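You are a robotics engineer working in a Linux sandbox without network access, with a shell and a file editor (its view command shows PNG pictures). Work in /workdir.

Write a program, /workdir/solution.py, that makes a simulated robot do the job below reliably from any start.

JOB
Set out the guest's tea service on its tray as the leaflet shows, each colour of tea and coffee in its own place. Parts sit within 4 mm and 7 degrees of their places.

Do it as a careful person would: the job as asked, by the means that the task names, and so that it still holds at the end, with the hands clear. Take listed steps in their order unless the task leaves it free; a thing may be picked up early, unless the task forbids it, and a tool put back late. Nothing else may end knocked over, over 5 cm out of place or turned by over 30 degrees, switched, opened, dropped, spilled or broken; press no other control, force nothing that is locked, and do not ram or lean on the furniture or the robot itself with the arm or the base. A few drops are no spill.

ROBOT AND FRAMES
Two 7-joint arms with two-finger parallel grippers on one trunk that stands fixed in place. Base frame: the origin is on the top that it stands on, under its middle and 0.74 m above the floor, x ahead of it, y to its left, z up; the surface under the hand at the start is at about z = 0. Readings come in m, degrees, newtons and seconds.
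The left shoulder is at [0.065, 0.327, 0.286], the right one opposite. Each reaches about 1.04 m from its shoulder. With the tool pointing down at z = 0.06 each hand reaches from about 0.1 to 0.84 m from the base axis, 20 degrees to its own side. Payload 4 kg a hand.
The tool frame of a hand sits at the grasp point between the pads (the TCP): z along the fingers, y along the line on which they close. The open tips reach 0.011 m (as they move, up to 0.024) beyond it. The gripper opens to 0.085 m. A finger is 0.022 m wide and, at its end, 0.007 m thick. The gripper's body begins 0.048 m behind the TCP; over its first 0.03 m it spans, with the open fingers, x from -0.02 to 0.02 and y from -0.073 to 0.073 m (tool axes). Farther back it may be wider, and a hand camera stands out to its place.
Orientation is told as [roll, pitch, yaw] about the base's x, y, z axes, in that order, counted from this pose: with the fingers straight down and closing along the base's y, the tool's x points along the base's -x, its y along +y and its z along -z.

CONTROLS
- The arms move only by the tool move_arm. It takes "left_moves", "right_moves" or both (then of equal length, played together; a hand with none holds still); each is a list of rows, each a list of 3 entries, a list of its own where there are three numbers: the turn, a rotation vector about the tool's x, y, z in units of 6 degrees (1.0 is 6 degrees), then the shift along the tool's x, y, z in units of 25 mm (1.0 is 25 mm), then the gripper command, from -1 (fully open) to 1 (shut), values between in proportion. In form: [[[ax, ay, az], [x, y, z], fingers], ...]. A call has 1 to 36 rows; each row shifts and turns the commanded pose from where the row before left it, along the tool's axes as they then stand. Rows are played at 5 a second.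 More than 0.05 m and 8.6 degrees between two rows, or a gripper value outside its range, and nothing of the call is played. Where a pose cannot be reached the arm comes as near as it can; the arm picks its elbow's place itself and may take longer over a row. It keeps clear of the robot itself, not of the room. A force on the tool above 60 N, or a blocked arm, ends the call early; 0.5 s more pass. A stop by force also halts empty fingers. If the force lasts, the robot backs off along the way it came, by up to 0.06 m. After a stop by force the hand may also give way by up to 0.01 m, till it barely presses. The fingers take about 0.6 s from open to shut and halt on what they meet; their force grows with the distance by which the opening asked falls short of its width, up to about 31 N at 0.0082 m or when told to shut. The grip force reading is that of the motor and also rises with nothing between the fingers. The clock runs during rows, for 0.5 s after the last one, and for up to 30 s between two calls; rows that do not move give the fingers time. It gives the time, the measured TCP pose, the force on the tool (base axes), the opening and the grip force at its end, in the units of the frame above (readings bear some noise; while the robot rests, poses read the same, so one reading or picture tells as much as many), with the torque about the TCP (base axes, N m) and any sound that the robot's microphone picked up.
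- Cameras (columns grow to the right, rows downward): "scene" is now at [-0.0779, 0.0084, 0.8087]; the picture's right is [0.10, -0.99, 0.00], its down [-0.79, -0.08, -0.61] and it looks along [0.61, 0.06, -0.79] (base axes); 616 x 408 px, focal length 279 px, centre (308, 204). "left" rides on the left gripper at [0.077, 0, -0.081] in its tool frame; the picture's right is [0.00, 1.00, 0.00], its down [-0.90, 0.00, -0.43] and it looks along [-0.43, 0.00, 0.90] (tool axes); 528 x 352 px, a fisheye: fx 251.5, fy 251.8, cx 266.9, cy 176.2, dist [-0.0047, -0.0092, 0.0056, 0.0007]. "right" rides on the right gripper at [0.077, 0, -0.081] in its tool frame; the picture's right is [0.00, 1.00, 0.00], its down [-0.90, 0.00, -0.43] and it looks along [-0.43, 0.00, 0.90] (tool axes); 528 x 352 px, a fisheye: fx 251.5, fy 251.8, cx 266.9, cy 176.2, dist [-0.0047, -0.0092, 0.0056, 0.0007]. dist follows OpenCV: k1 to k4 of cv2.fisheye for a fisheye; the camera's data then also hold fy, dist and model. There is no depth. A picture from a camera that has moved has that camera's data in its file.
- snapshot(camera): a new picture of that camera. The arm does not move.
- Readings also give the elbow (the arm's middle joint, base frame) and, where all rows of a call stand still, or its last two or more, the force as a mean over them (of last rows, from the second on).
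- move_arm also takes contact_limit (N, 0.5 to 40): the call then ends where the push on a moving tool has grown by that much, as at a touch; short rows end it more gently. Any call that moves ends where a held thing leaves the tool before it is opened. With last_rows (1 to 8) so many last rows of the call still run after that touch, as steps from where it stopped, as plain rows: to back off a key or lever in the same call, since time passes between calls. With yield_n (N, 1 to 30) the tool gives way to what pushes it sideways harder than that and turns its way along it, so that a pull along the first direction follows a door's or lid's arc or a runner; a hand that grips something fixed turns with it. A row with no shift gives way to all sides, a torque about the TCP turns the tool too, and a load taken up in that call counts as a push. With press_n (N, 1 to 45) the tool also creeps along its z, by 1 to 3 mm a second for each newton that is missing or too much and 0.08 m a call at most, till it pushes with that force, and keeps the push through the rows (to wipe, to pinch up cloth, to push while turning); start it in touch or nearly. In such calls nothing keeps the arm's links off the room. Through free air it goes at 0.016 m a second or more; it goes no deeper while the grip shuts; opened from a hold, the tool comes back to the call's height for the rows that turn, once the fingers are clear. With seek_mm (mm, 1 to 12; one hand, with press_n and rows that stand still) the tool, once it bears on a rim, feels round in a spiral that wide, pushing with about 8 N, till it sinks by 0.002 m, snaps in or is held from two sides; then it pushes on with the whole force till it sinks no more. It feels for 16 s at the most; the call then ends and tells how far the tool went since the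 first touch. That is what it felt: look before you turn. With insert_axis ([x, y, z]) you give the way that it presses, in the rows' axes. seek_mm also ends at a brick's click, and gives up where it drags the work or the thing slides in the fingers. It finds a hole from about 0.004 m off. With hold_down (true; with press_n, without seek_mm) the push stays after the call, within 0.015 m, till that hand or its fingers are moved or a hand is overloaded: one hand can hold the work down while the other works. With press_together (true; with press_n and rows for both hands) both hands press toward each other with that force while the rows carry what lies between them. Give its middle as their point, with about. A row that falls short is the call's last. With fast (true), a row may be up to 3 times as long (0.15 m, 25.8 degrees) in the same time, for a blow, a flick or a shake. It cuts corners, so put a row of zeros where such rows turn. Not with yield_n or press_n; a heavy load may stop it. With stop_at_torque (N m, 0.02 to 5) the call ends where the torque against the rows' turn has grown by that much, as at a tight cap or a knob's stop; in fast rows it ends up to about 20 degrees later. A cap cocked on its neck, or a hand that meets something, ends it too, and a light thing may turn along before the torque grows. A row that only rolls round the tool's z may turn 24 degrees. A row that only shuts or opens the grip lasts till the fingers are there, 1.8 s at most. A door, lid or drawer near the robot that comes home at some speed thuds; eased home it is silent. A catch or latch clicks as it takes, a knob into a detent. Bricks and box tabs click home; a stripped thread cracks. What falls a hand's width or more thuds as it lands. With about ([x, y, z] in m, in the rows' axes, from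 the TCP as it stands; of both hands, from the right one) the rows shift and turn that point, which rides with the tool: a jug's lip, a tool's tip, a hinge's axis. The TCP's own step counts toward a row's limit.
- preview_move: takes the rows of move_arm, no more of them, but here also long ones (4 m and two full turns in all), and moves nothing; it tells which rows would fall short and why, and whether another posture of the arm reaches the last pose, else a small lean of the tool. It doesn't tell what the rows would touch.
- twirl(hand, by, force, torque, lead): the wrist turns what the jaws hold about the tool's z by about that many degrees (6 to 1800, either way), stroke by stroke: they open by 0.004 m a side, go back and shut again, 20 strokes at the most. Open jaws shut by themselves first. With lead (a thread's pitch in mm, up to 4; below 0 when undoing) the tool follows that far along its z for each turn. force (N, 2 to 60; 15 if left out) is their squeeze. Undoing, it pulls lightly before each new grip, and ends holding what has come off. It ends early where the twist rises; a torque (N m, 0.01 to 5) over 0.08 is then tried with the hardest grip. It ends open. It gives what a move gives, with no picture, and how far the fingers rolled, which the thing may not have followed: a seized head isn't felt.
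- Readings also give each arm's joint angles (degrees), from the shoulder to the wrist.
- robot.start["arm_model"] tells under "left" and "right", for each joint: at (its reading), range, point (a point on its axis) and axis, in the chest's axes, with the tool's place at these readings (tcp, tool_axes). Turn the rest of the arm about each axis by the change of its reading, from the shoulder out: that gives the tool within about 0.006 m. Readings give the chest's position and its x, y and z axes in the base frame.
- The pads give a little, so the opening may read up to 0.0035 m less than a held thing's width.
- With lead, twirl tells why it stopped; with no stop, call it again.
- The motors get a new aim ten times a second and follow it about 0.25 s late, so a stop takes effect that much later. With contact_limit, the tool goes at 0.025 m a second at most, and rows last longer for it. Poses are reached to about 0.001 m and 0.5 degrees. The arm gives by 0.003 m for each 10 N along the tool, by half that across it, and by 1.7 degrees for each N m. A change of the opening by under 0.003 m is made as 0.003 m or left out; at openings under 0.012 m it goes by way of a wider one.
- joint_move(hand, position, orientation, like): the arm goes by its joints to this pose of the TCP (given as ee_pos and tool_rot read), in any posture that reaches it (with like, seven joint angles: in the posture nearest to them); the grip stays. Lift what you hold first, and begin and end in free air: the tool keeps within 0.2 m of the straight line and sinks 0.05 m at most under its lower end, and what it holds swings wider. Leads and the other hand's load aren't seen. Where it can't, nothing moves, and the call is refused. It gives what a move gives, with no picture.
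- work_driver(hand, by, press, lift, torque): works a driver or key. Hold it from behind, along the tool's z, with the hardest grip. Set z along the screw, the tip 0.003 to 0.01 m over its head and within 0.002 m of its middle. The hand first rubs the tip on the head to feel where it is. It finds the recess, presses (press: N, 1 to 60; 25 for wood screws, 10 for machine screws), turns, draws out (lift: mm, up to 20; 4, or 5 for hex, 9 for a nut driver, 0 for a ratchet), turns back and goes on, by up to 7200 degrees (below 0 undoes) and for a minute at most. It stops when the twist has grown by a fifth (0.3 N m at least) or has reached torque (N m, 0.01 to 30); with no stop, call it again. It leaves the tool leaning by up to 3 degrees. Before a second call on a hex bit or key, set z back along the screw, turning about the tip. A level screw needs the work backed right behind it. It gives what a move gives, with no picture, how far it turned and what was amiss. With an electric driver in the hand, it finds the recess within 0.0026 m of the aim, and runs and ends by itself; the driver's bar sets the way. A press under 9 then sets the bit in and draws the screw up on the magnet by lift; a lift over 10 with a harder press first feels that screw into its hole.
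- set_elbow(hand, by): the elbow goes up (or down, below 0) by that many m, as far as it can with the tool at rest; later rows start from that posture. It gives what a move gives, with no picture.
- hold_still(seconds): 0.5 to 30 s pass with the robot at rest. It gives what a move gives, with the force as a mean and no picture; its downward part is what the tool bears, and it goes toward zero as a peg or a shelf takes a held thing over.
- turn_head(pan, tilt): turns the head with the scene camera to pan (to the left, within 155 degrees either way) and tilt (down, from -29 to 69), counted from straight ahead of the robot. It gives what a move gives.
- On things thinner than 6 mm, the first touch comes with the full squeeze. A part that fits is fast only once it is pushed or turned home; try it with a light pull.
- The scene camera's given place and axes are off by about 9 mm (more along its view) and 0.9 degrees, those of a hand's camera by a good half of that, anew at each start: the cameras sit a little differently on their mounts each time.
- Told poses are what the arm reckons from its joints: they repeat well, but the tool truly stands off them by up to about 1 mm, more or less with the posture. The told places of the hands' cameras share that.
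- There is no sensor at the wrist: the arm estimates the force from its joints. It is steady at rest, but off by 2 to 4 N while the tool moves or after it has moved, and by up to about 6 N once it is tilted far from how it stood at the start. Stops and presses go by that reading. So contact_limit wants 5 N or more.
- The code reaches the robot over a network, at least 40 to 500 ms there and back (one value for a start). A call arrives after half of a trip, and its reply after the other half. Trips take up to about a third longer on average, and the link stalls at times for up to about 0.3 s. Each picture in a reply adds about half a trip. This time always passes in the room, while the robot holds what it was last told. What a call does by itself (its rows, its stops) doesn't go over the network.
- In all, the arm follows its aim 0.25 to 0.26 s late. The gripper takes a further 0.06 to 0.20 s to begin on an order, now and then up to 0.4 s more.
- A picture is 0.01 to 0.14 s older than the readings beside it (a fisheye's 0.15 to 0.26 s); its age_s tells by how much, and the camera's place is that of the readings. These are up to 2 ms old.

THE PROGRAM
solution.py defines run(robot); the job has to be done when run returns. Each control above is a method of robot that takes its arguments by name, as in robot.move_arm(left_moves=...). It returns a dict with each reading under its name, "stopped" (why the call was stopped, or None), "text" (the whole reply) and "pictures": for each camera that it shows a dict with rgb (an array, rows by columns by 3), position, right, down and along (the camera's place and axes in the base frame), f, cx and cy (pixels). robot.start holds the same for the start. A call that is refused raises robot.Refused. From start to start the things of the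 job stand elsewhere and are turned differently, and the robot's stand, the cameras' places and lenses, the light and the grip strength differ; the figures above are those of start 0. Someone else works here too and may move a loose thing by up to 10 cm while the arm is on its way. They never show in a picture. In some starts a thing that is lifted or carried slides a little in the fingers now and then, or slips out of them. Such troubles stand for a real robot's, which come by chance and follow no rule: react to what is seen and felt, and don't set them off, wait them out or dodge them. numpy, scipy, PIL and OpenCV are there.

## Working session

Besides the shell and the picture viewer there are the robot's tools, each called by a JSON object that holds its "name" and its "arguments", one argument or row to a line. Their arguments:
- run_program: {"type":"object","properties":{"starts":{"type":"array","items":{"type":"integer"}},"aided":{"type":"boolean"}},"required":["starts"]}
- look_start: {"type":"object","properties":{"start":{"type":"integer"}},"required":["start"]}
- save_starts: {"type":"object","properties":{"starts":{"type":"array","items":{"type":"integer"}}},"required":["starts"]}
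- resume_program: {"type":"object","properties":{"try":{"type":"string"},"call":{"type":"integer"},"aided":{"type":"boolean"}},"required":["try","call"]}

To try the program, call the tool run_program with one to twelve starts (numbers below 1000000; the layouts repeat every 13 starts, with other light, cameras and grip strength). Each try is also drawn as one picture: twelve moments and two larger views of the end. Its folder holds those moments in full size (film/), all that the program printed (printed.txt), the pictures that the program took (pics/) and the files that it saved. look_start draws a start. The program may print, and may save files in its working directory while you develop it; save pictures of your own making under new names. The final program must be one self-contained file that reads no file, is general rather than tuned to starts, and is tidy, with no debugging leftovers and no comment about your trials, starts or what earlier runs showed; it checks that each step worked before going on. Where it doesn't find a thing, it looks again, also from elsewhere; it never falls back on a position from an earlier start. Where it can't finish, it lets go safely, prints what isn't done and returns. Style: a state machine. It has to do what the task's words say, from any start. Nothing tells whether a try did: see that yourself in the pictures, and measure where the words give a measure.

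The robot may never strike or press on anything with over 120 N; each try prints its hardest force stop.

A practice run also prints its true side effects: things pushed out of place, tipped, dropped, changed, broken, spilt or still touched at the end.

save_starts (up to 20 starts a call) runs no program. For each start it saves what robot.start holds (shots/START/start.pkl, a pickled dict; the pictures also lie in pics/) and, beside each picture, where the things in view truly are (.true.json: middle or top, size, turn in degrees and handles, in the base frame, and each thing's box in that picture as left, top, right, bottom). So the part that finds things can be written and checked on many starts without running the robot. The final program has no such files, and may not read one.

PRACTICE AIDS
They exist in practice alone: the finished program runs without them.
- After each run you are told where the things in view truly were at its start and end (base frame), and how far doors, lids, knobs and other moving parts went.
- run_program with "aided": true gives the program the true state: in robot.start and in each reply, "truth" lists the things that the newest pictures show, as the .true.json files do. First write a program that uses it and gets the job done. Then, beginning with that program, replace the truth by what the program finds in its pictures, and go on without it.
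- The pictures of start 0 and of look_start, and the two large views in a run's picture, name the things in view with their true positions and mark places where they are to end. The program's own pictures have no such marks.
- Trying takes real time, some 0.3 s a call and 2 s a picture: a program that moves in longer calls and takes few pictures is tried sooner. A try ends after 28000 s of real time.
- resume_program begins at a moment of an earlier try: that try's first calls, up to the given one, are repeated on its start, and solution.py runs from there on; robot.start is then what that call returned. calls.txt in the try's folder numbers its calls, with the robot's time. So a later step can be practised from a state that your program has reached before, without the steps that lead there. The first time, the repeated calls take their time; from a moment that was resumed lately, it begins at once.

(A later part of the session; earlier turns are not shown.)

View /workdir/runs/002_start1/pics/000_scene.png

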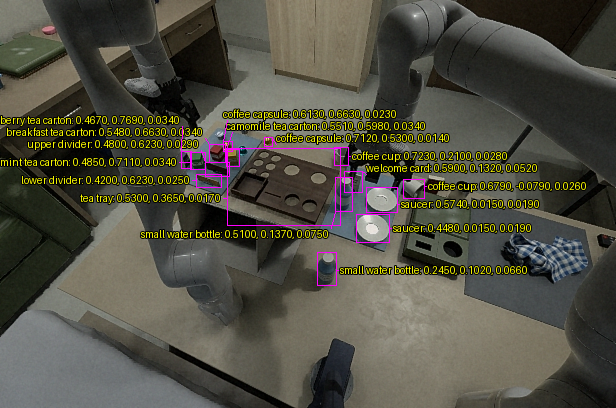

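```bash
cd /workdir; cat > lst.py <<'E'
import json,sys,glob,pickle
for s in sys.argv[1:]:
    T={}
    for f in glob.glob(f'shots/{s}/pics/*.true.json'):
        for t in json.load(open(f))['things']:
            T[(t['name'],tuple(t['centre']))]=t
    st=pickle.load(open(f'shots/{s}/start.pkl','rb'))
    print('== start',s,st['left_ee_pos'],st['right_ee_pos'],st['head pan, tilt'],st['chest position'])
    for k in sorted(T):
        t=T[k]; print('  ',t['name'].ljust(22),t['centre'],t['size'],t['yaw'],t['tilt'],t['foot_top_z'],{a:b for a,b in t.items() if a not in('name','centre','size','yaw','tilt','foot_top_z','box')} or '')
E
python3 lst.py 0 1 2 4 5 6 8 9 10 11 12
```

```text
== start 0 [0.4188, 0.3466, 0.2845] [0.3674, -0.0798, 0.3276] [5.8, 52.4] [0.0001, 0.0, 0.2859]
   berry tea carton       [0.548, 0.435, 0.034] [0.038, 0.038, 0.05] 90.0 0 [0.009, 0.059] 
   breakfast tea carton   [0.548, 0.363, 0.034] [0.038, 0.038, 0.05] 90.0 0 [0.009, 0.059] 
   camomile tea carton    [0.548, 0.291, 0.034] [0.038, 0.038, 0.05] 90.0 0 [0.009, 0.059] 
   coffee capsule         [0.613, 0.363, 0.023] [0.036, 0.036, 0.028] 90.0 0 [0.009, 0.037] 
   coffee capsule         [0.699, 0.491, 0.014] [0.036, 0.036, 0.028] -117.0 0 [0.0, 0.028] 
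   coffee cup             [0.671, -0.188, 0.037] [0.074, 0.057, 0.056] 93.0 0 [0.009, 0.065] 
   coffee cup             [0.694, -0.305, 0.037] [0.074, 0.057, 0.056] -148.0 0 [0.009, 0.065] 
   lower divider          [0.42, 0.323, 0.025] [0.097, 0.003, 0.032] 90.0 0 [0.009, 0.041] 
   mint tea carton        [0.464, 0.461, 0.034] [0.038, 0.038, 0.05] -153.0 0 [0.009, 0.059] 
   saucer                 [0.449, -0.299, 0.019] [0.104, 0.104, 0.02] 93.0 0 [0.009, 0.029] 
   saucer                 [0.575, -0.292, 0.019] [0.104, 0.104, 0.02] 93.0 0 [0.009, 0.029] 
   small water bottle     [0.419, -0.179, 0.075] [0.05, 0.05, 0.132] 93.0 0 [0.009, 0.141] 
   small water bottle     [0.518, -0.172, 0.075] [0.05, 0.05, 0.132] 151.0 0 [0.009, 0.141] 
   tea tray               [0.53, 0.065, 0.017] [0.34, 0.26, 0.034] 90.0 0 [0.0, 0.034] 
   upper divider          [0.48, 0.323, 0.029] [0.097, 0.003, 0.04] 90.0 0 [0.009, 0.049] 
   welcome card           [0.584, -0.174, 0.052] [0.06, 0.004, 0.085] 93.0 0 [0.009, 0.094] 
== start 1 [0.4132, 0.6289, 0.2788] [0.373, 0.0502, 0.325] [22.2, 53.3] [0.0001, 0.0002, 0.2857]
   berry tea carton       [0.467, 0.769, 0.034] [0.038, 0.038, 0.05] -88.0 0 [0.009, 0.059] 
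   breakfast tea carton   [0.548, 0.663, 0.034] [0.038, 0.038, 0.05] 90.0 0 [0.009, 0.059] 
   camomile tea carton    [0.551, 0.598, 0.034] [0.038, 0.038, 0.05] 120.0 0 [0.009, 0.059] 
   coffee capsule         [0.613, 0.663, 0.023] [0.036, 0.036, 0.028] 90.0 0 [0.009, 0.037] 
   coffee capsule         [0.712, 0.53, 0.014] [0.036, 0.036, 0.028] -158.0 0 [0.0, 0.028] 
   coffee cup             [0.679, -0.079, 0.026] [0.074, 0.057, 0.056] -30.0 86 [-0.004, 0.056] 
   coffee cup             [0.723, 0.21, 0.028] [0.074, 0.057, 0.056] 77.0 0 [0.0, 0.056] 
   lower divider          [0.42, 0.623, 0.025] [0.097, 0.003, 0.032] 90.0 0 [0.009, 0.041] 
   mint tea carton        [0.485, 0.711, 0.034] [0.038, 0.038, 0.05] 117.0 0 [0.009, 0.059] 
   saucer                 [0.448, 0.015, 0.019] [0.104, 0.104, 0.02] 90.0 0 [0.009, 0.029] 
   saucer                 [0.574, 0.015, 0.019] [0.104, 0.104, 0.02] 90.0 0 [0.009, 0.029] 
   small water bottle     [0.245, 0.102, 0.066] [0.05, 0.05, 0.132] -69.0 0 [0.0, 0.132] 
   small water bottle     [0.51, 0.137, 0.075] [0.05, 0.05, 0.132] 90.0 0 [0.009, 0.141] 
   tea tray               [0.53, 0.365, 0.017] [0.34, 0.26, 0.034] 90.0 0 [0.0, 0.034] 
   upper divider          [0.48, 0.623, 0.029] [0.097, 0.003, 0.04] 90.0 0 [0.009, 0.049] 
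   welcome card           [0.59, 0.132, 0.052] [0.06, 0.004, 0.085] 90.0 0 [0.009, 0.094] 
== start 2 [0.4026, 0.4446, 0.2987] [0.3754, 0.0164, 0.2946] [19.0, 55.2] [0.0001, -0.0001, 0.2859]
   berry tea carton       [0.548, 0.685, 0.034] [0.038, 0.038, 0.05] 90.0 0 [0.009, 0.059] 
   breakfast tea carton   [0.519, 0.592, 0.034] [0.038, 0.038, 0.05] 18.0 0 [0.009, 0.059] 
   camomile tea carton    [0.547, 0.523, 0.034] [0.038, 0.038, 0.05] 100.0 0 [0.009, 0.059] 
   coffee capsule         [0.613, 0.613, 0.023] [0.036, 0.036, 0.028] 90.0 0 [0.009, 0.037] 
   coffee capsule         [0.712, 0.736, 0.019] [0.036, 0.036, 0.028] -109.0 19 [-0.001, 0.039] 
   coffee cup             [0.676, -0.047, 0.037] [0.074, 0.057, 0.056] 90.0 0 [0.009, 0.065] 
   coffee cup             [0.706, 0.16, 0.028] [0.074, 0.057, 0.056] -83.0 0 [0.0, 0.056] 
   lower divider          [0.42, 0.573, 0.025] [0.097, 0.003, 0.032] 90.0 0 [0.009, 0.041] 
   mint tea carton        [0.477, 0.668, 0.034] [0.038, 0.038, 0.05] -174.0 0 [0.009, 0.059] 
   saucer                 [0.448, -0.035, 0.019] [0.104, 0.104, 0.02] 90.0 0 [0.009, 0.029] 
   saucer                 [0.574, -0.035, 0.019] [0.104, 0.104, 0.02] 90.0 0 [0.009, 0.029] 
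   small water bottle     [0.252, 0.015, 0.066] [0.05, 0.05, 0.132] -56.0 0 [0.0, 0.132] 
   small water bottle     [0.496, 0.086, 0.075] [0.05, 0.05, 0.132] -4.0 0 [0.009, 0.141] 
   tea tray               [0.53, 0.315, 0.017] [0.34, 0.26, 0.034] 90.0 0 [0.0, 0.034] 
   upper divider          [0.48, 0.573, 0.029] [0.097, 0.003, 0.04] 90.0 0 [0.009, 0.049] 
   welcome card           [0.59, 0.082, 0.052] [0.06, 0.004, 0.085] 90.0 0 [0.009, 0.094] 
== start 4 [0.4087, 0.5933, 0.353] [0.4989, -0.3359, 0.2441] [35.4, 52.4] [-0.0, 0.0001, 0.2857]
   berry tea carton       [0.548, 0.685, 0.034] [0.038, 0.038, 0.05] 90.0 0 [0.009, 0.059] 
   breakfast tea carton   [0.548, 0.613, 0.034] [0.038, 0.038, 0.05] 90.0 0 [0.009, 0.059] 
   camomile tea carton    [0.548, 0.541, 0.034] [0.038, 0.038, 0.05] 90.0 0 [0.009, 0.059] 
   coffee capsule         [0.613, 0.613, 0.023] [0.036, 0.036, 0.028] 90.0 0 [0.009, 0.037] 
   coffee capsule         [0.632, 0.736, 0.019] [0.036, 0.036, 0.028] -176.0 19 [0.0, 0.039] 
   coffee cup             [0.676, 0.063, 0.037] [0.074, 0.057, 0.056] 90.0 0 [0.009, 0.065] 
   coffee cup             [0.711, -0.049, 0.037] [0.074, 0.057, 0.056] -40.0 0 [0.009, 0.065] 
   lower divider          [0.42, 0.573, 0.025] [0.097, 0.003, 0.032] 90.0 0 [0.009, 0.041] 
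   mint tea carton        [0.477, 0.667, 0.034] [0.038, 0.038, 0.05] -66.0 0 [0.009, 0.059] 
   saucer                 [0.448, -0.035, 0.019] [0.104, 0.104, 0.02] 90.0 0 [0.009, 0.029] 
   saucer                 [0.574, -0.035, 0.019] [0.104, 0.104, 0.02] 90.0 0 [0.009, 0.029] 
   small water bottle     [0.245, 0.027, 0.066] [0.05, 0.05, 0.132] 96.0 0 [0.0, 0.132] 
   small water bottle     [0.51, 0.087, 0.075] [0.05, 0.05, 0.132] 90.0 0 [0.009, 0.141] 
   tea tray               [0.53, 0.315, 0.017] [0.34, 0.26, 0.034] 90.0 0 [0.0, 0.034] 
   upper divider          [0.48, 0.573, 0.029] [0.097, 0.003, 0.04] 90.0 0 [0.009, 0.049] 
   welcome card           [0.59, 0.082, 0.052] [0.06, 0.004, 0.085] 90.0 0 [0.009, 0.094] 
== start 5 [0.5119, 0.5351, 0.2823] [0.4991, -0.3356, 0.2826] [36.0, 45.6] [-0.0, -0.0001, 0.2857]
   berry tea carton       [0.524, 0.702, 0.034] [0.038, 0.038, 0.05] 59.0 0 [0.009, 0.059] 
   breakfast tea carton   [0.548, 0.613, 0.034] [0.038, 0.038, 0.05] 90.0 0 [0.009, 0.059] 
   camomile tea carton    [0.548, 0.541, 0.034] [0.038, 0.038, 0.05] 90.0 0 [0.009, 0.059] 
   coffee capsule         [0.613, 0.613, 0.023] [0.036, 0.036, 0.028] 90.0 0 [0.009, 0.037] 
   coffee capsule         [0.711, 0.405, 0.014] [0.036, 0.036, 0.028] 115.0 0 [0.0, 0.028] 
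   coffee cup             [0.676, 0.063, 0.037] [0.074, 0.057, 0.056] 90.0 0 [0.009, 0.065] 
   coffee cup             [0.733, -0.041, 0.028] [0.074, 0.057, 0.056] -81.0 0 [0.0, 0.056] 
   lower divider          [0.42, 0.573, 0.025] [0.097, 0.003, 0.032] 90.0 0 [0.009, 0.041] 
   mint tea carton        [0.458, 0.708, 0.034] [0.038, 0.038, 0.05] -141.0 0 [0.009, 0.059] 
   saucer                 [0.448, -0.035, 0.019] [0.104, 0.104, 0.02] 90.0 0 [0.009, 0.029] 
   saucer                 [0.574, -0.035, 0.019] [0.104, 0.104, 0.02] 90.0 0 [0.009, 0.029] 
   small water bottle     [0.425, 0.087, 0.075] [0.05, 0.05, 0.132] 90.0 0 [0.009, 0.141] 
   small water bottle     [0.515, 0.098, 0.075] [0.05, 0.05, 0.132] 137.0 0 [0.009, 0.141] 
   tea tray               [0.53, 0.315, 0.017] [0.34, 0.26, 0.034] 90.0 0 [0.0, 0.034] 
   upper divider          [0.48, 0.573, 0.029] [0.097, 0.003, 0.04] 90.0 0 [0.009, 0.049] 
   welcome card           [0.59, 0.082, 0.052] [0.06, 0.004, 0.085] 90.0 0 [0.009, 0.094] 
== start 6 [0.407, 0.5536, 0.2992] [0.4982, -0.3355, 0.2441] [24.2, 51.3] [-0.0001, 0.0001, 0.2857]
   berry tea carton       [0.53, 0.855, 0.034] [0.038, 0.038, 0.05] 7.0 0 [0.009, 0.059] 
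   breakfast tea carton   [0.539, 0.756, 0.034] [0.038, 0.038, 0.05] -82.0 0 [0.009, 0.059] 
   camomile tea carton    [0.518, 0.688, 0.034] [0.038, 0.038, 0.05] 99.0 0 [0.009, 0.059] 
   coffee capsule         [0.613, 0.763, 0.023] [0.036, 0.036, 0.028] 90.0 0 [0.009, 0.037] 
   coffee capsule         [0.715, 0.547, 0.014] [0.036, 0.036, 0.028] 56.0 0 [0.0, 0.028] 
   coffee cup             [0.719, 0.355, 0.028] [0.074, 0.057, 0.056] -72.0 0 [0.0, 0.056] 
   coffee cup             [0.728, 0.103, 0.028] [0.074, 0.057, 0.056] 133.0 0 [0.0, 0.056] 
   lower divider          [0.42, 0.723, 0.025] [0.097, 0.003, 0.032] 90.0 0 [0.009, 0.041] 
   mint tea carton        [0.456, 0.846, 0.034] [0.038, 0.038, 0.05] -44.0 0 [0.009, 0.059] 
   saucer                 [0.448, 0.115, 0.019] [0.104, 0.104, 0.02] 90.0 0 [0.009, 0.029] 
   saucer                 [0.574, 0.115, 0.019] [0.104, 0.104, 0.02] 90.0 0 [0.009, 0.029] 
   small water bottle     [0.425, 0.237, 0.075] [0.05, 0.05, 0.132] 90.0 0 [0.009, 0.141] 
   small water bottle     [0.541, 0.238, 0.075] [0.05, 0.05, 0.132] -151.0 0 [0.009, 0.141] 
   tea tray               [0.53, 0.465, 0.017] [0.34, 0.26, 0.034] 90.0 0 [0.0, 0.034] 
   upper divider          [0.48, 0.723, 0.029] [0.097, 0.003, 0.04] 90.0 0 [0.009, 0.049] 
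   welcome card           [0.59, 0.232, 0.052] [0.06, 0.004, 0.085] 90.0 0 [0.009, 0.094] 
== start 8 [0.449, 0.5344, 0.2998] [0.3736, 0.0436, 0.2868] [14.8, 47.4] [0.0001, 0.0001, 0.2856]
   berry tea carton       [0.558, 0.854, 0.034] [0.038, 0.038, 0.05] -140.0 0 [0.009, 0.059] 
   breakfast tea carton   [0.551, 0.748, 0.034] [0.038, 0.038, 0.05] 90.0 0 [0.009, 0.059] 
   camomile tea carton    [0.527, 0.686, 0.034] [0.038, 0.038, 0.05] 174.0 0 [0.009, 0.059] 
   coffee capsule         [0.616, 0.748, 0.023] [0.036, 0.036, 0.028] 90.0 0 [0.009, 0.037] 
   coffee capsule         [0.726, 0.709, 0.019] [0.036, 0.036, 0.028] -142.0 20 [-0.003, 0.041] 
   coffee cup             [0.694, 0.069, 0.037] [0.074, 0.057, 0.056] -113.0 0 [0.009, 0.065] 
   coffee cup             [0.705, 0.177, 0.037] [0.074, 0.057, 0.056] 77.0 0 [0.009, 0.065] 
   lower divider          [0.423, 0.708, 0.025] [0.097, 0.003, 0.032] 90.0 0 [0.009, 0.041] 
   mint tea carton        [0.468, 0.82, 0.034] [0.038, 0.038, 0.05] 90.0 0 [0.009, 0.059] 
   saucer                 [0.453, 0.087, 0.019] [0.104, 0.104, 0.02] 89.0 0 [0.009, 0.029] 
   saucer                 [0.579, 0.085, 0.019] [0.104, 0.104, 0.02] 89.0 0 [0.009, 0.029] 
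   small water bottle     [0.409, 0.187, 0.075] [0.05, 0.05, 0.132] 88.0 0 [0.009, 0.141] 
   small water bottle     [0.517, 0.208, 0.075] [0.05, 0.05, 0.132] 89.0 0 [0.009, 0.141] 
   tea tray               [0.524, 0.452, 0.017] [0.34, 0.26, 0.034] 90.0 0 [0.0, 0.034] 
   upper divider          [0.483, 0.708, 0.029] [0.097, 0.003, 0.04] 90.0 0 [0.009, 0.049] 
   welcome card           [0.596, 0.202, 0.052] [0.06, 0.004, 0.085] 89.0 0 [0.009, 0.094] 
== start 9 [0.4104, 0.4649, 0.305] [0.3747, 0.034, 0.2885] [29.2, 54.5] [0.0001, 0.0002, 0.2858]
   berry tea carton       [0.549, 0.841, 0.034] [0.038, 0.038, 0.05] 90.0 0 [0.009, 0.059] 
   breakfast tea carton   [0.548, 0.769, 0.034] [0.038, 0.038, 0.05] 90.0 0 [0.009, 0.059] 
   camomile tea carton    [0.548, 0.697, 0.034] [0.038, 0.038, 0.05] 90.0 0 [0.009, 0.059] 
   coffee capsule         [0.613, 0.769, 0.023] [0.036, 0.036, 0.028] 90.0 0 [0.009, 0.037] 
   coffee capsule         [0.721, 0.788, 0.02] [0.036, 0.036, 0.028] -140.0 22 [-0.003, 0.042] 
   coffee cup             [0.69, 0.083, 0.037] [0.074, 0.057, 0.056] 77.0 0 [0.009, 0.065] 
   coffee cup             [0.721, 0.333, 0.028] [0.074, 0.057, 0.056] 84.0 0 [0.0, 0.056] 
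   lower divider          [0.42, 0.731, 0.025] [0.097, 0.003, 0.032] 90.0 0 [0.009, 0.041] 
   mint tea carton        [0.466, 0.842, 0.034] [0.038, 0.038, 0.05] 90.0 0 [0.009, 0.059] 
   saucer                 [0.448, 0.115, 0.019] [0.104, 0.104, 0.02] 90.0 0 [0.009, 0.029] 
   saucer                 [0.574, 0.115, 0.019] [0.104, 0.104, 0.02] 90.0 0 [0.009, 0.029] 
   small water bottle     [0.425, 0.237, 0.075] [0.05, 0.05, 0.132] 90.0 0 [0.009, 0.141] 
   small water bottle     [0.492, 0.254, 0.075] [0.05, 0.05, 0.132] 96.0 0 [0.009, 0.141] 
   tea tray               [0.53, 0.465, 0.017] [0.34, 0.26, 0.034] 90.0 0 [0.0, 0.034] 
   upper divider          [0.48, 0.73, 0.029] [0.097, 0.003, 0.04] 90.0 0 [0.009, 0.049] 
   welcome card           [0.59, 0.232, 0.052] [0.06, 0.004, 0.085] 90.0 0 [0.009, 0.094] 
== start 10 [0.3606, 0.5108, 0.3303] [0.4998, -0.335, 0.2445] [20.1, 58.1] [0.0, 0.0, 0.2859]
   berry tea carton       [0.548, 0.835, 0.034] [0.038, 0.038, 0.05] 90.0 0 [0.009, 0.059] 
   breakfast tea carton   [0.533, 0.749, 0.034] [0.038, 0.038, 0.05] 95.0 0 [0.009, 0.059] 
   camomile tea carton    [0.548, 0.691, 0.034] [0.038, 0.038, 0.05] 90.0 0 [0.009, 0.059] 
   coffee capsule         [0.613, 0.763, 0.023] [0.036, 0.036, 0.028] 90.0 0 [0.009, 0.037] 
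   coffee capsule         [0.677, 0.702, 0.023] [0.036, 0.036, 0.028] 160.0 0 [0.009, 0.037] 
   coffee cup             [0.699, 0.225, 0.037] [0.074, 0.057, 0.056] -143.0 0 [0.009, 0.065] 
   coffee cup             [0.725, 0.016, 0.022] [0.074, 0.057, 0.056] -148.0 86 [-0.024, 0.069] 
   lower divider          [0.42, 0.723, 0.025] [0.097, 0.003, 0.032] 90.0 0 [0.009, 0.041] 
   mint tea carton        [0.467, 0.866, 0.034] [0.038, 0.038, 0.05] -53.0 0 [0.009, 0.059] 
   saucer                 [0.448, 0.115, 0.019] [0.104, 0.104, 0.02] 90.0 0 [0.009, 0.029] 
   saucer                 [0.574, 0.115, 0.019] [0.104, 0.104, 0.02] 90.0 0 [0.009, 0.029] 
   small water bottle     [0.307, 0.194, 0.066] [0.05, 0.05, 0.132] 48.0 0 [0.0, 0.132] 
   small water bottle     [0.51, 0.237, 0.075] [0.05, 0.05, 0.132] 90.0 0 [0.009, 0.141] 
   tea tray               [0.53, 0.465, 0.017] [0.34, 0.26, 0.034] 90.0 0 [0.0, 0.034] 
   upper divider          [0.48, 0.723, 0.029] [0.097, 0.003, 0.04] 90.0 0 [0.009, 0.049] 
   welcome card           [0.59, 0.232, 0.052] [0.06, 0.004, 0.085] 90.0 0 [0.009, 0.094] 
== start 11 [0.4179, 0.1917, 0.2733] [0.4297, -0.1636, 0.33] [-0.3, 51.6] [-0.0001, 0.0001, 0.2858]
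   berry tea carton       [0.548, 0.335, 0.034] [0.038, 0.038, 0.05] 90.0 0 [0.009, 0.059] 
   breakfast tea carton   [0.564, 0.245, 0.034] [0.038, 0.038, 0.05] -88.0 0 [0.009, 0.059] 
   camomile tea carton    [0.548, 0.191, 0.034] [0.038, 0.038, 0.05] 90.0 0 [0.009, 0.059] 
   coffee capsule         [0.616, 0.241, 0.023] [0.036, 0.036, 0.028] 177.0 0 [0.009, 0.037] 
   coffee capsule         [0.734, 0.302, 0.014] [0.036, 0.036, 0.028] -19.0 0 [0.0, 0.028] 
   coffee cup             [0.722, -0.09, 0.028] [0.074, 0.057, 0.056] 89.0 0 [0.0, 0.056] 
   coffee cup             [0.726, -0.374, 0.028] [0.074, 0.057, 0.056] -165.0 0 [0.0, 0.056] 
   lower divider          [0.42, 0.223, 0.025] [0.097, 0.003, 0.032] 90.0 0 [0.009, 0.041] 
   mint tea carton        [0.465, 0.335, 0.034] [0.038, 0.038, 0.05] 90.0 0 [0.009, 0.059] 
   saucer                 [0.45, -0.403, 0.019] [0.104, 0.104, 0.02] 93.0 0 [0.009, 0.029] 
   saucer                 [0.576, -0.396, 0.019] [0.104, 0.104, 0.02] 93.0 0 [0.009, 0.029] 
   small water bottle     [0.42, -0.282, 0.075] [0.05, 0.05, 0.132] 93.0 0 [0.009, 0.141] 
   small water bottle     [0.643, -0.298, 0.075] [0.05, 0.05, 0.132] 177.0 0 [0.009, 0.141] 
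   tea tray               [0.53, -0.035, 0.017] [0.34, 0.26, 0.034] 90.0 0 [0.0, 0.034] 
   upper divider          [0.48, 0.223, 0.029] [0.097, 0.003, 0.04] 90.0 0 [0.009, 0.049] 
   welcome card           [0.585, -0.278, 0.052] [0.06, 0.004, 0.085] 93.0 0 [0.009, 0.094] 
== start 12 [0.4302, 0.4954, 0.3231] [0.37, 0.0709, 0.352] [35.3, 44.5] [0.0001, 0.0001, 0.2859]
   berry tea carton       [0.548, 0.735, 0.034] [0.038, 0.038, 0.05] 90.0 0 [0.009, 0.059] 
   breakfast tea carton   [0.548, 0.663, 0.034] [0.038, 0.038, 0.05] 90.0 0 [0.009, 0.059] 
   camomile tea carton    [0.549, 0.57, 0.034] [0.038, 0.038, 0.05] -93.0 0 [0.009, 0.059] 
   coffee capsule         [0.625, 0.685, 0.023] [0.036, 0.036, 0.028] -159.0 0 [0.009, 0.037] 
   coffee capsule         [0.721, 0.658, 0.02] [0.036, 0.036, 0.028] 83.0 22 [-0.001, 0.04] 
   coffee cup             [0.698, 0.019, 0.037] [0.074, 0.057, 0.056] 86.0 0 [0.009, 0.065] 
   coffee cup             [0.728, 0.338, 0.028] [0.074, 0.057, 0.056] 113.0 0 [0.0, 0.056] 
   lower divider          [0.42, 0.623, 0.025] [0.097, 0.003, 0.032] 90.0 0 [0.009, 0.041] 
   mint tea carton        [0.485, 0.724, 0.034] [0.038, 0.038, 0.05] 135.0 0 [0.009, 0.059] 
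   saucer                 [0.448, 0.015, 0.019] [0.104, 0.104, 0.02] 90.0 0 [0.009, 0.029] 
   saucer                 [0.574, 0.015, 0.019] [0.104, 0.104, 0.02] 90.0 0 [0.009, 0.029] 
   small water bottle     [0.404, 0.146, 0.075] [0.05, 0.05, 0.132] 29.0 0 [0.009, 0.141] 
   small water bottle     [0.485, 0.139, 0.075] [0.05, 0.05, 0.132] 25.0 0 [0.009, 0.141] 
   tea tray               [0.53, 0.365, 0.017] [0.34, 0.26, 0.034] 90.0 0 [0.0, 0.034] 
   upper divider          [0.48, 0.623, 0.029] [0.097, 0.003, 0.04] 90.0 0 [0.009, 0.049] 
   welcome card           [0.59, 0.132, 0.052] [0.06, 0.004, 0.085] 90.0 0 [0.009, 0.094] 
```

```bash
cd /workdir; mkdir -p v; cat > mont.py <<'E'
import sys,cv2,numpy as np
def mont(files,cols,out,scale=1):
    ims=[cv2.imread(f) if isinstance(f,str) else f for f in files]
    ims=[cv2.resize(i,None,fx=scale,fy=scale,interpolation=cv2.INTER_CUBIC if scale>1 else cv2.INTER_AREA) if scale!=1 else i for i in ims]
    h=max(i.shape[0] for i in ims);w=max(i.shape[1] for i in ims)
    rows=(len(ims)+cols-1)//cols
    M=np.zeros((h*rows,w*cols,3),np.uint8)
    for k,i in enumerate(ims):
        M[k//cols*h:k//cols*h+i.shape[0],k%cols*w:k%cols*w+i.shape[1]]=i
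    cv2.imwrite(out,M)
if __name__=='__main__':
    mont(sys.argv[4:],int(sys.argv[2]),sys.argv[1],float(sys.argv[3]))
E
python3 mont.py v/a.png 3 1 $(for s in 0 1 2 4 5 6 8 9 10 11 12; do echo shots/$s/pics/000_scene.png; done)
python3 mont.py v/b.png 3 1 $(for s in 0 1 2 4 5 6 8 9 10 11 12; do echo shots/$s/pics/000_right.png; done)
python3 mont.py v/c.png 3 1 $(for s in 0 1 2 4 5 6 8 9 10 11 12; do echo shots/$s/pics/000_left.png; done)
```

```text
(no output)
```

View /workdir/v/a.png

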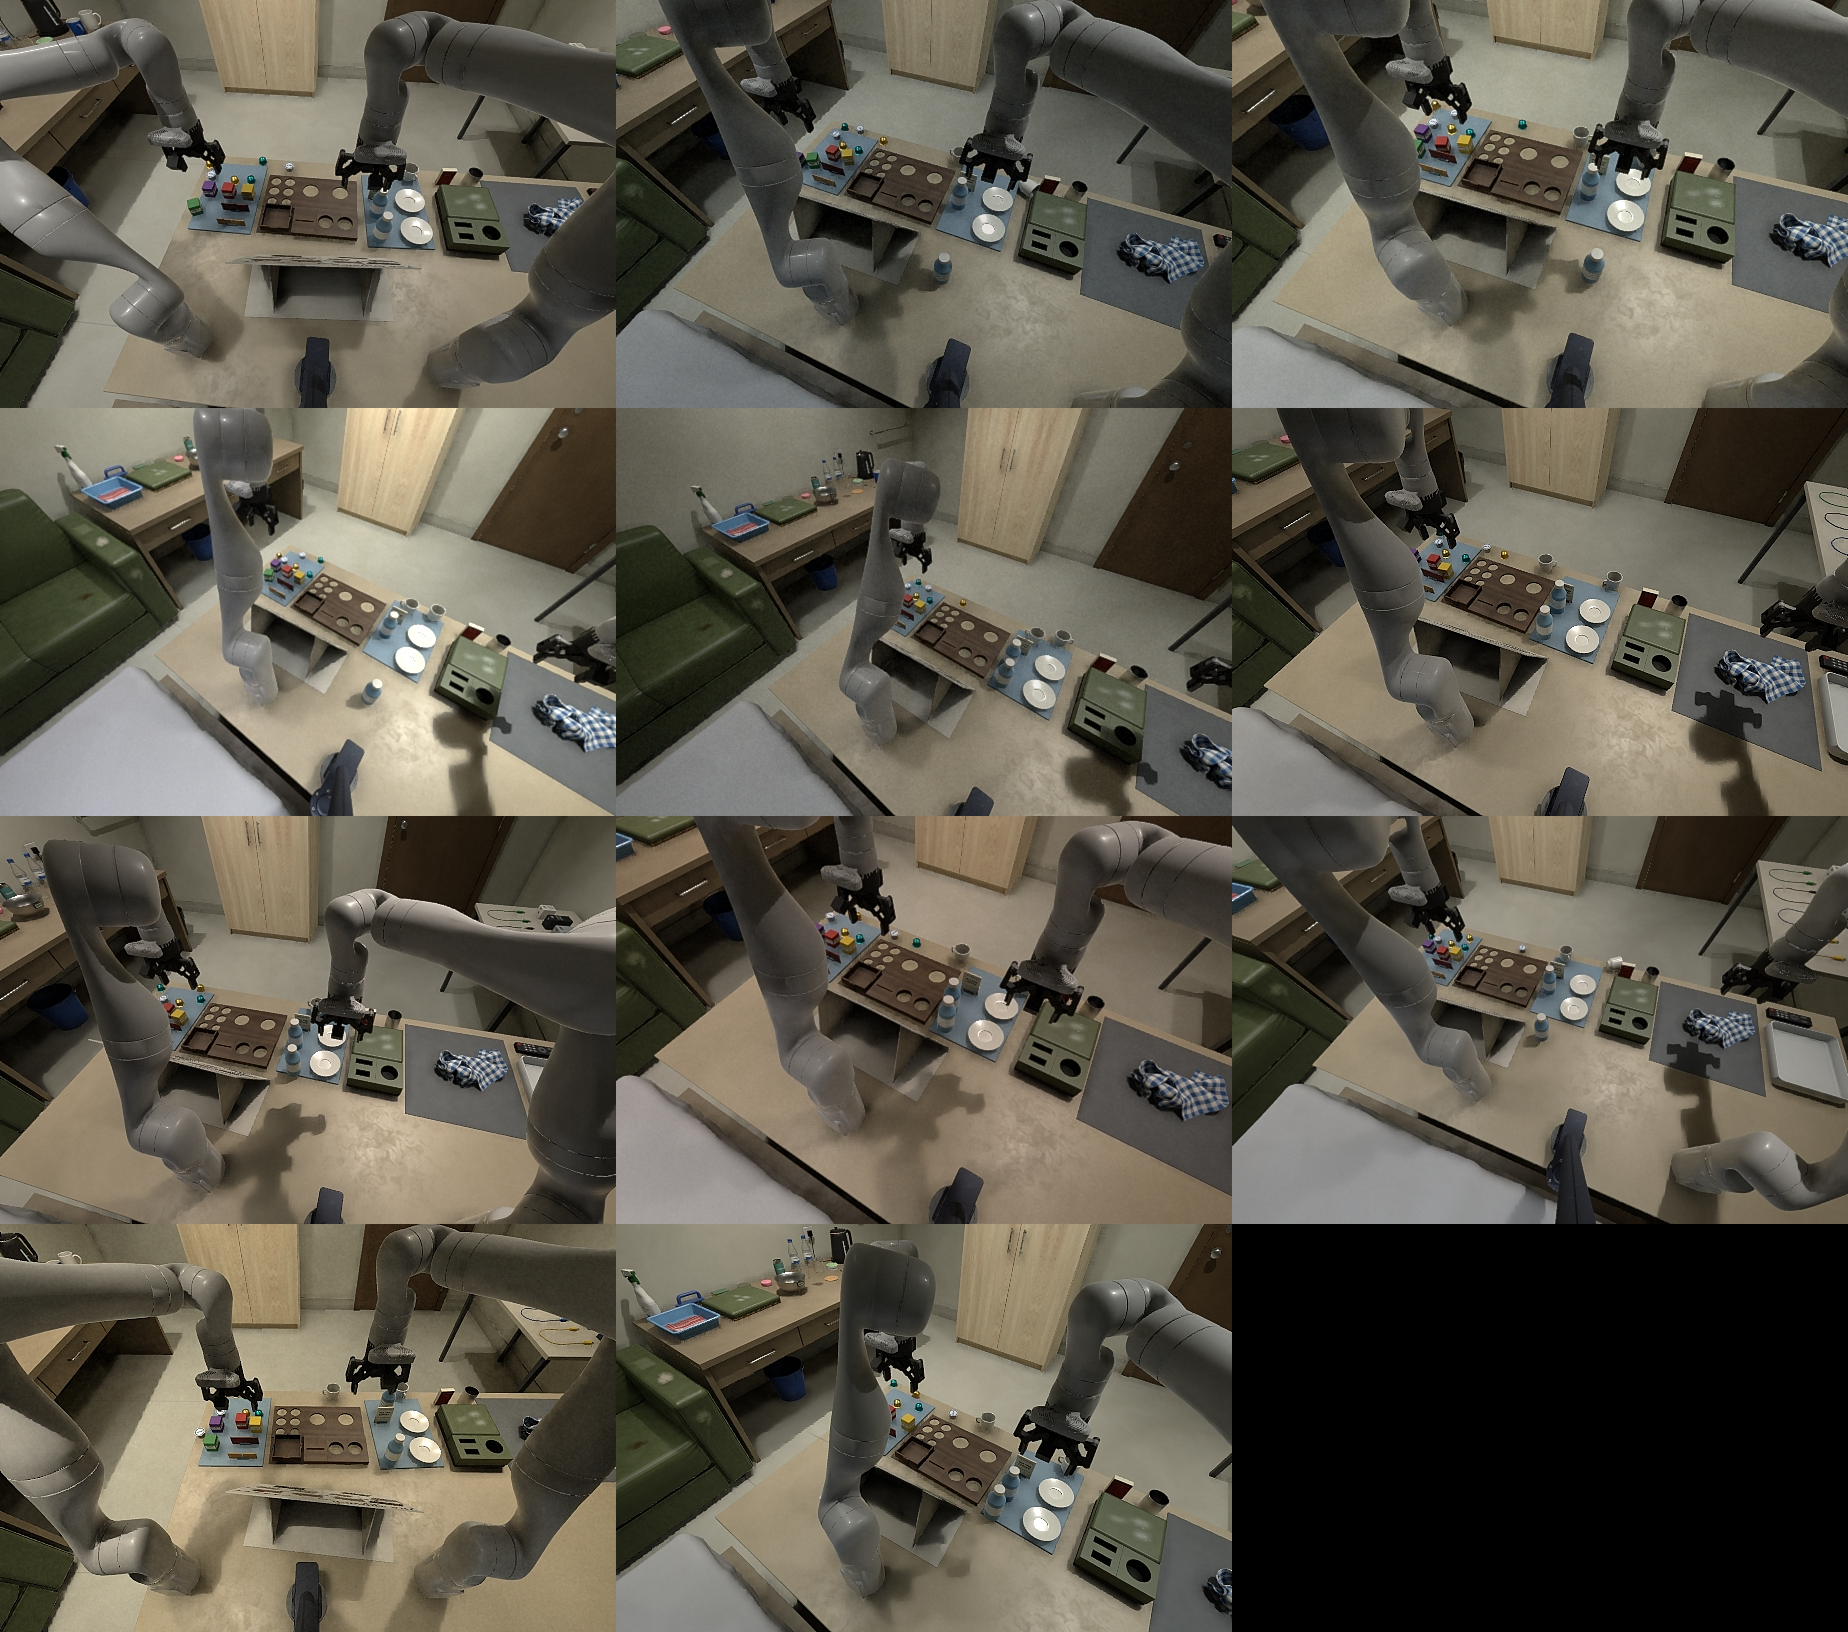

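View /workdir/v/b.png

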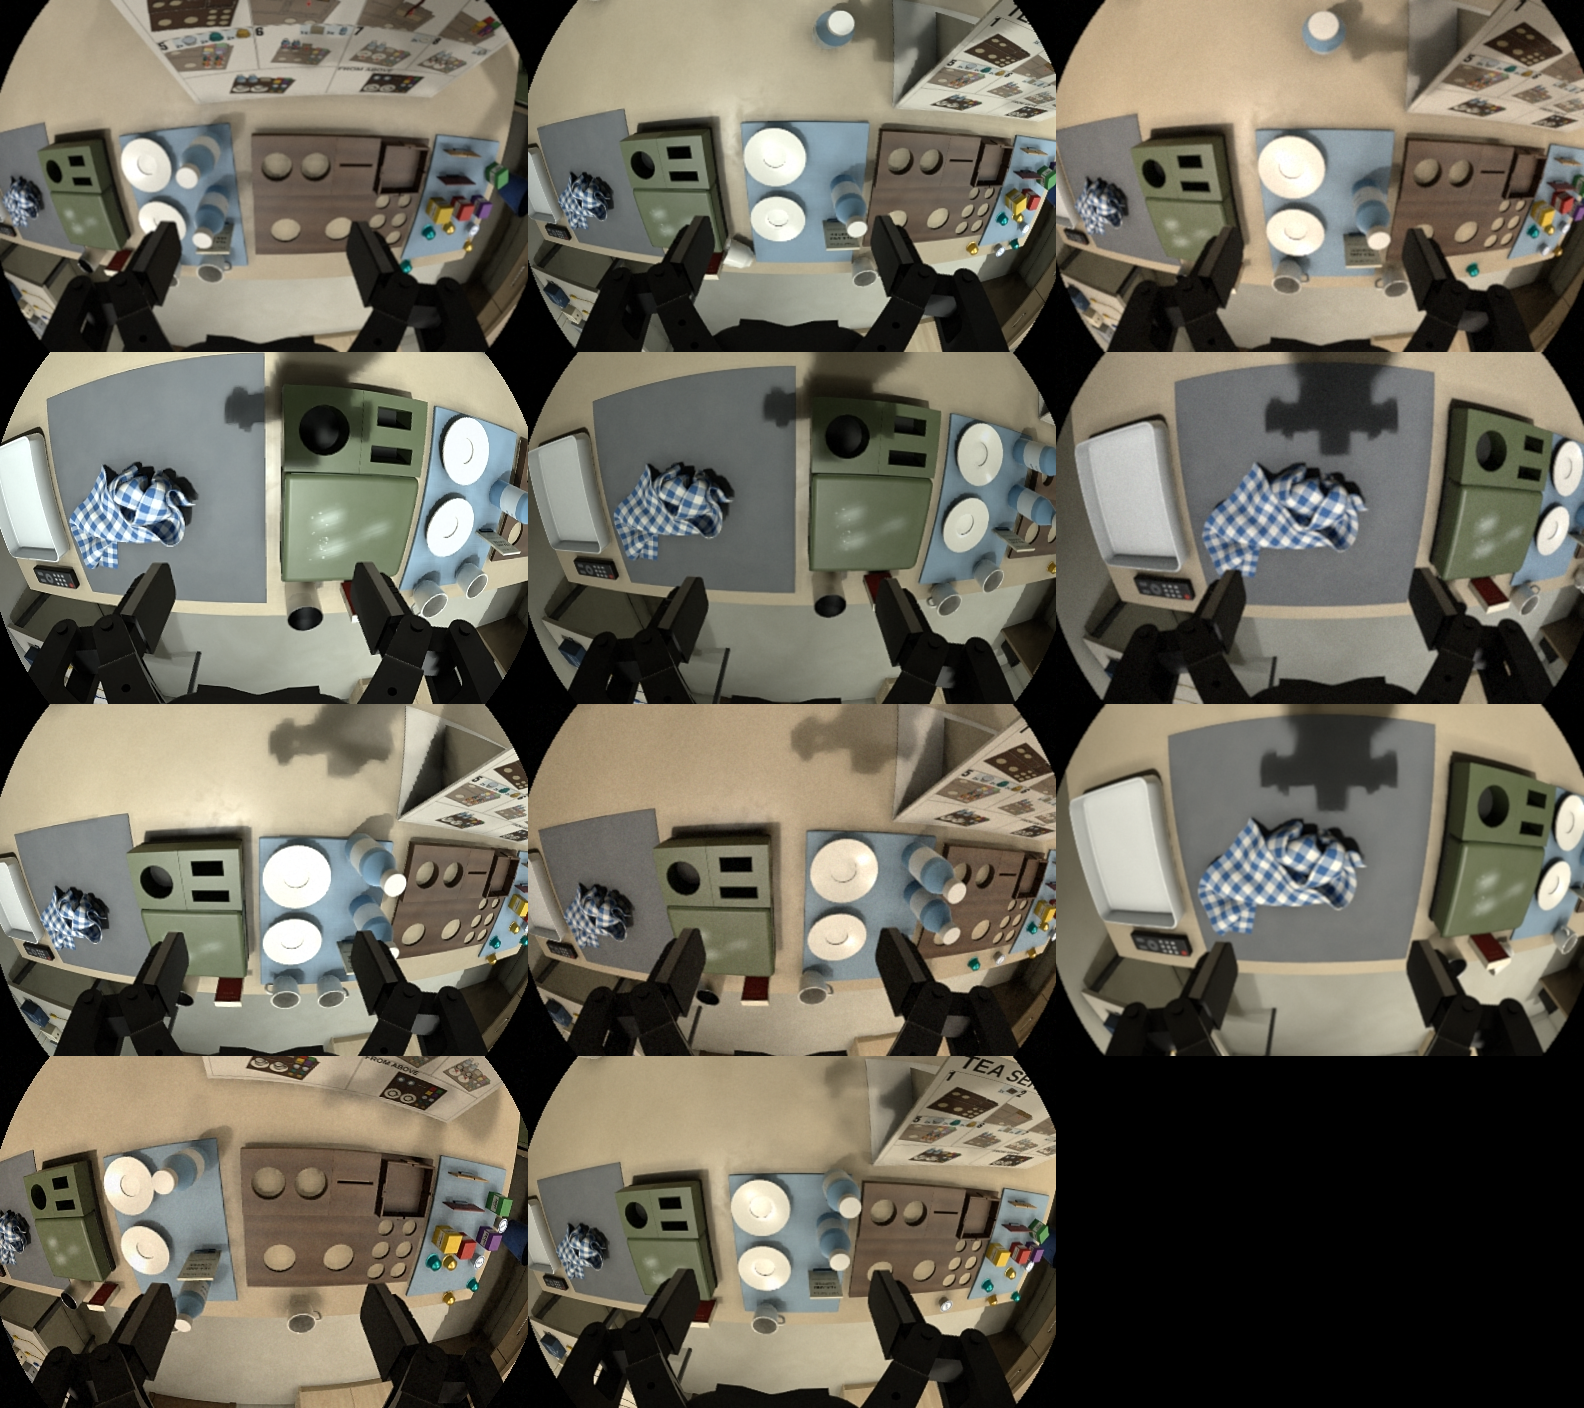

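View /workdir/v/c.png

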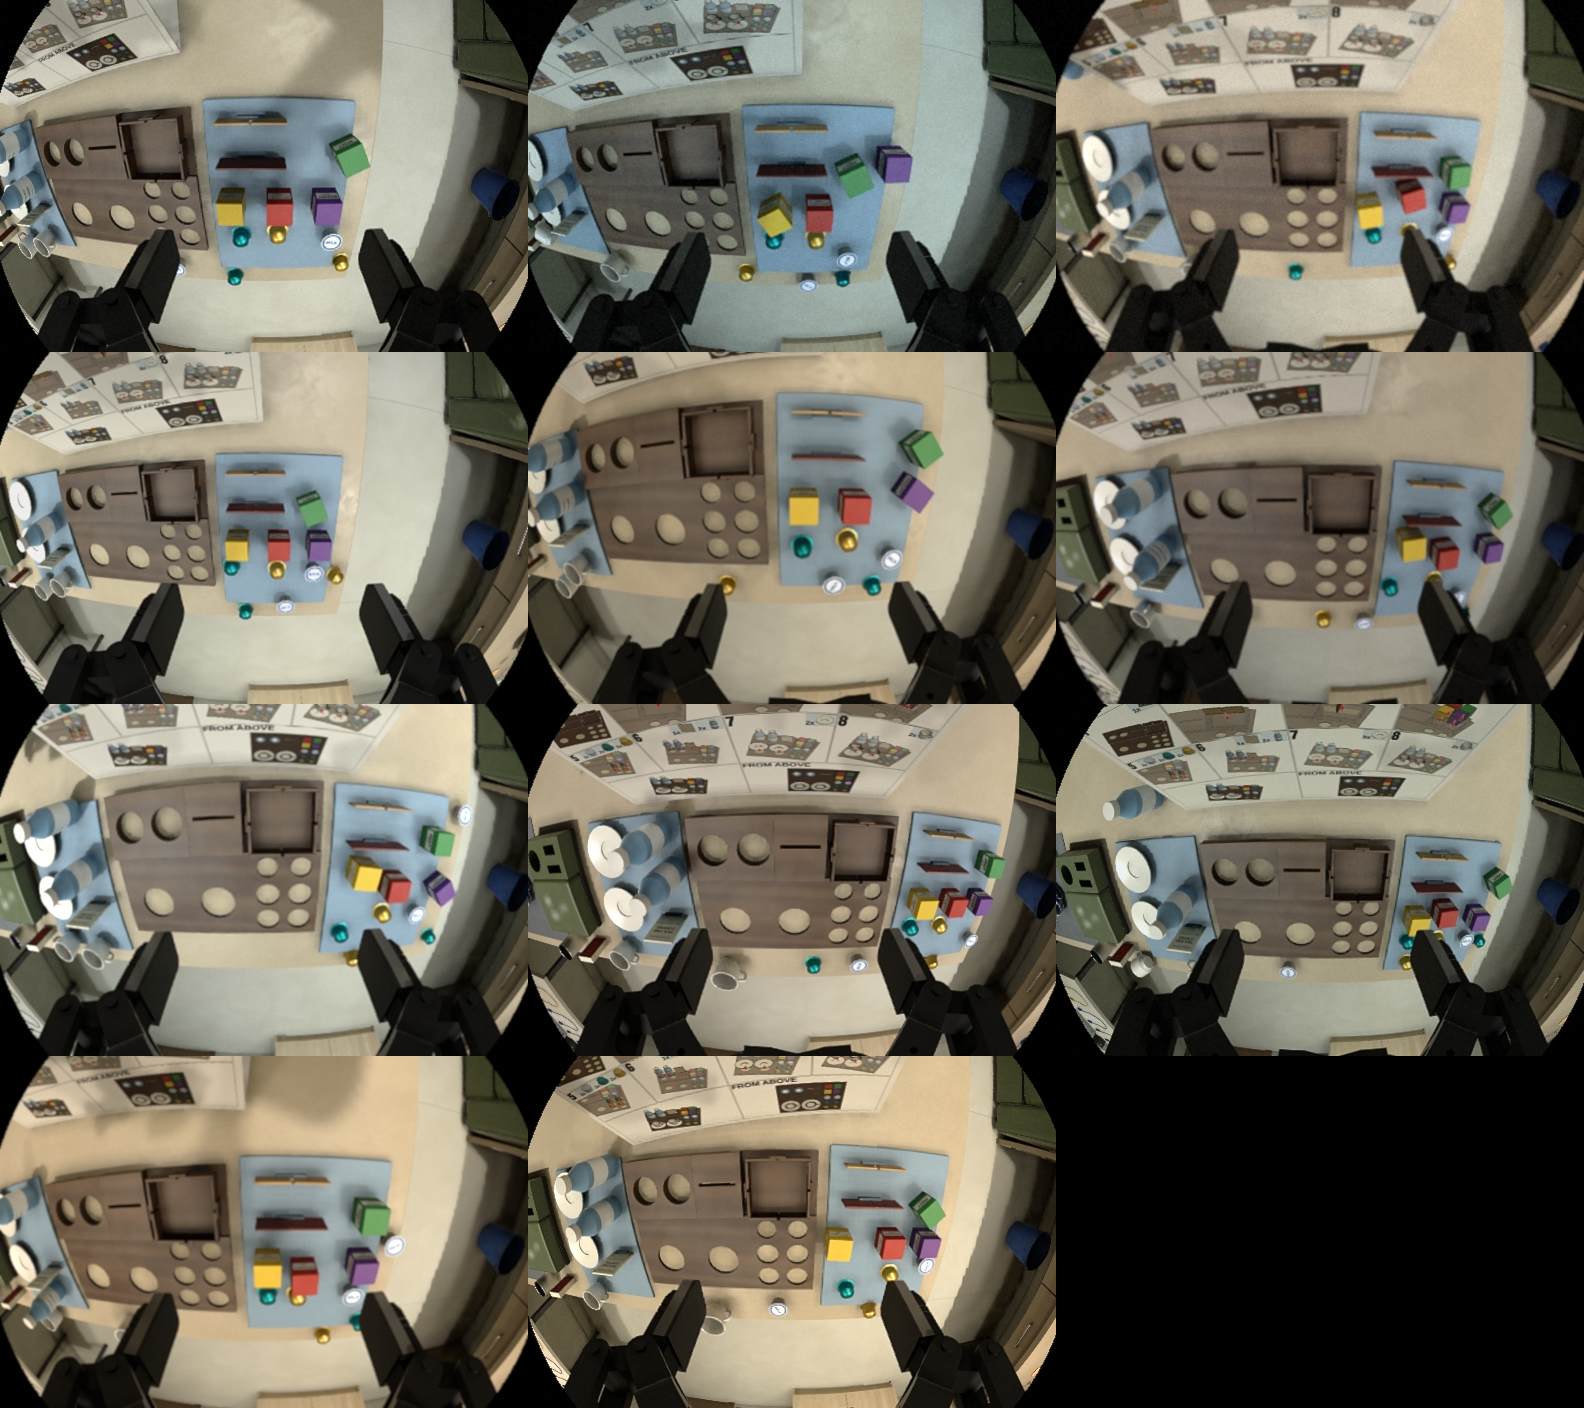

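```bash
cd /workdir; cat > devlib.py <<'E'
import numpy as np, cv2, pickle, json
from scipy.spatial.transform import Rotation as Rot
R0=np.diag([-1.,1,-1])
def rpy(r=0,p=0,y=0): return Rot.from_euler('xyz',[r,p,y],degrees=True).as_matrix()@R0
def torpy(R): return Rot.from_matrix(R@R0.T).as_euler('xyz',degrees=True)
class Dev:
    def __init__(s,robot):
        s.r=robot; s.st=dict(robot.start); s.g={'left':-1,'right':-1}; s.n=0; s.log=[]
    def up(s,rep):
        s.st.update(rep); return rep
    def pose(s,h): return np.array(s.st[h+'_ee_pos']),rpy(*s.st[h+'_tool_rot'])
    def rows(s,h,p,R,g,step=0.04,ang=7):
        p0,Ra=s.pose(h); p=np.array(p,float)
        rv=Rot.from_matrix(Ra.T@R).as_rotvec()
        n=int(max(1,np.ceil(np.linalg.norm(p-p0)/step),np.ceil(np.degrees(np.linalg.norm(rv))/ang)))
        rows=[];Rc=Ra
        for i in range(n):
            rows.append([list(np.degrees(rv)/n/6),list(Rc.T@(p-p0)/n/0.025),g])
            Rc=Rc@Rot.from_rotvec(rv/n).as_matrix()
        return rows
    def go(s,h,p,R,g=None,step=0.04,ang=7,**kw):
        if g is not None: s.g[h]=g
        rows=s.rows(h,p,R,s.g[h],step,ang)
        for i in range(0,len(rows),36):
            rep=s.up(s.r.move_arm(**{h+'_moves':rows[i:i+36]},**kw))
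            if rep['stopped']: break
        q,Rq=s.pose(h)
        print('go',h,np.round(p,4),'err mm',np.round((q-p)*1000,1),'deg',np.round(np.degrees(Rot.from_matrix(Rq@R.T).as_rotvec()),2),rep['stopped'],s.st[h+'_joint angles'],list(rep.get('pictures',{})),'F',s.st[h+'_contact_force'],'t',s.st['clock'])
        return rep
    def grip(s,h,g,n=1):
        s.g[h]=g
        rep=s.up(s.r.move_arm(**{h+'_moves':[[[0,0,0],[0,0,0],g]]*n}))
        print('grip',h,g,s.st[h+'_opening'],s.st[h+'_gripper_force'],rep['stopped'])
        return rep
    def snap(s,c,tag=''):
        rep=s.r.snapshot(camera=c); s.up(rep)
        pic=rep['pictures'][c]
        s.log.append(dict(tag=tag,cam=c,pic=pic,st={k:v for k,v in s.st.items() if k not in('pictures',)}))
        cv2.imwrite(f'my_{s.n:02d}_{c}{tag}.png',pic['rgb'][:,:,::-1]); s.n+=1
        return rep
    def save(s): pickle.dump(s.log,open('log.pkl','wb'))
E
cat > e1.py <<'E'
def run(robot):
    import os,sys
    print(os.getcwd(),os.listdir('.'),sys.version, os.cpu_count())
    d=Dev(robot)
    print(robot.start.get('truth'))
    rep=d.go('left',[0.42,0.55,0.35],rpy(0,0,0))
    print(rep['text'])
    print(rep.keys())
    d.go('right',[0.52,0.0,0.33],rpy(0,0,0))
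    rep=d.snap('right'); print(rep['text'])
    d.go('right',[0.50,-0.02,0.22],rpy(0,60,0))
    d.snap('right')
    for y in (-0.08,0.03,0.14):
      for z,x in ((0.24,0.40),(0.16,0.42)):
        d.go('right',[x,y,z],rpy(0,65,0))
        d.snap('right')
    d.save()
E
cat devlib.py e1.py > solution.py
```

```text
(no output)
```

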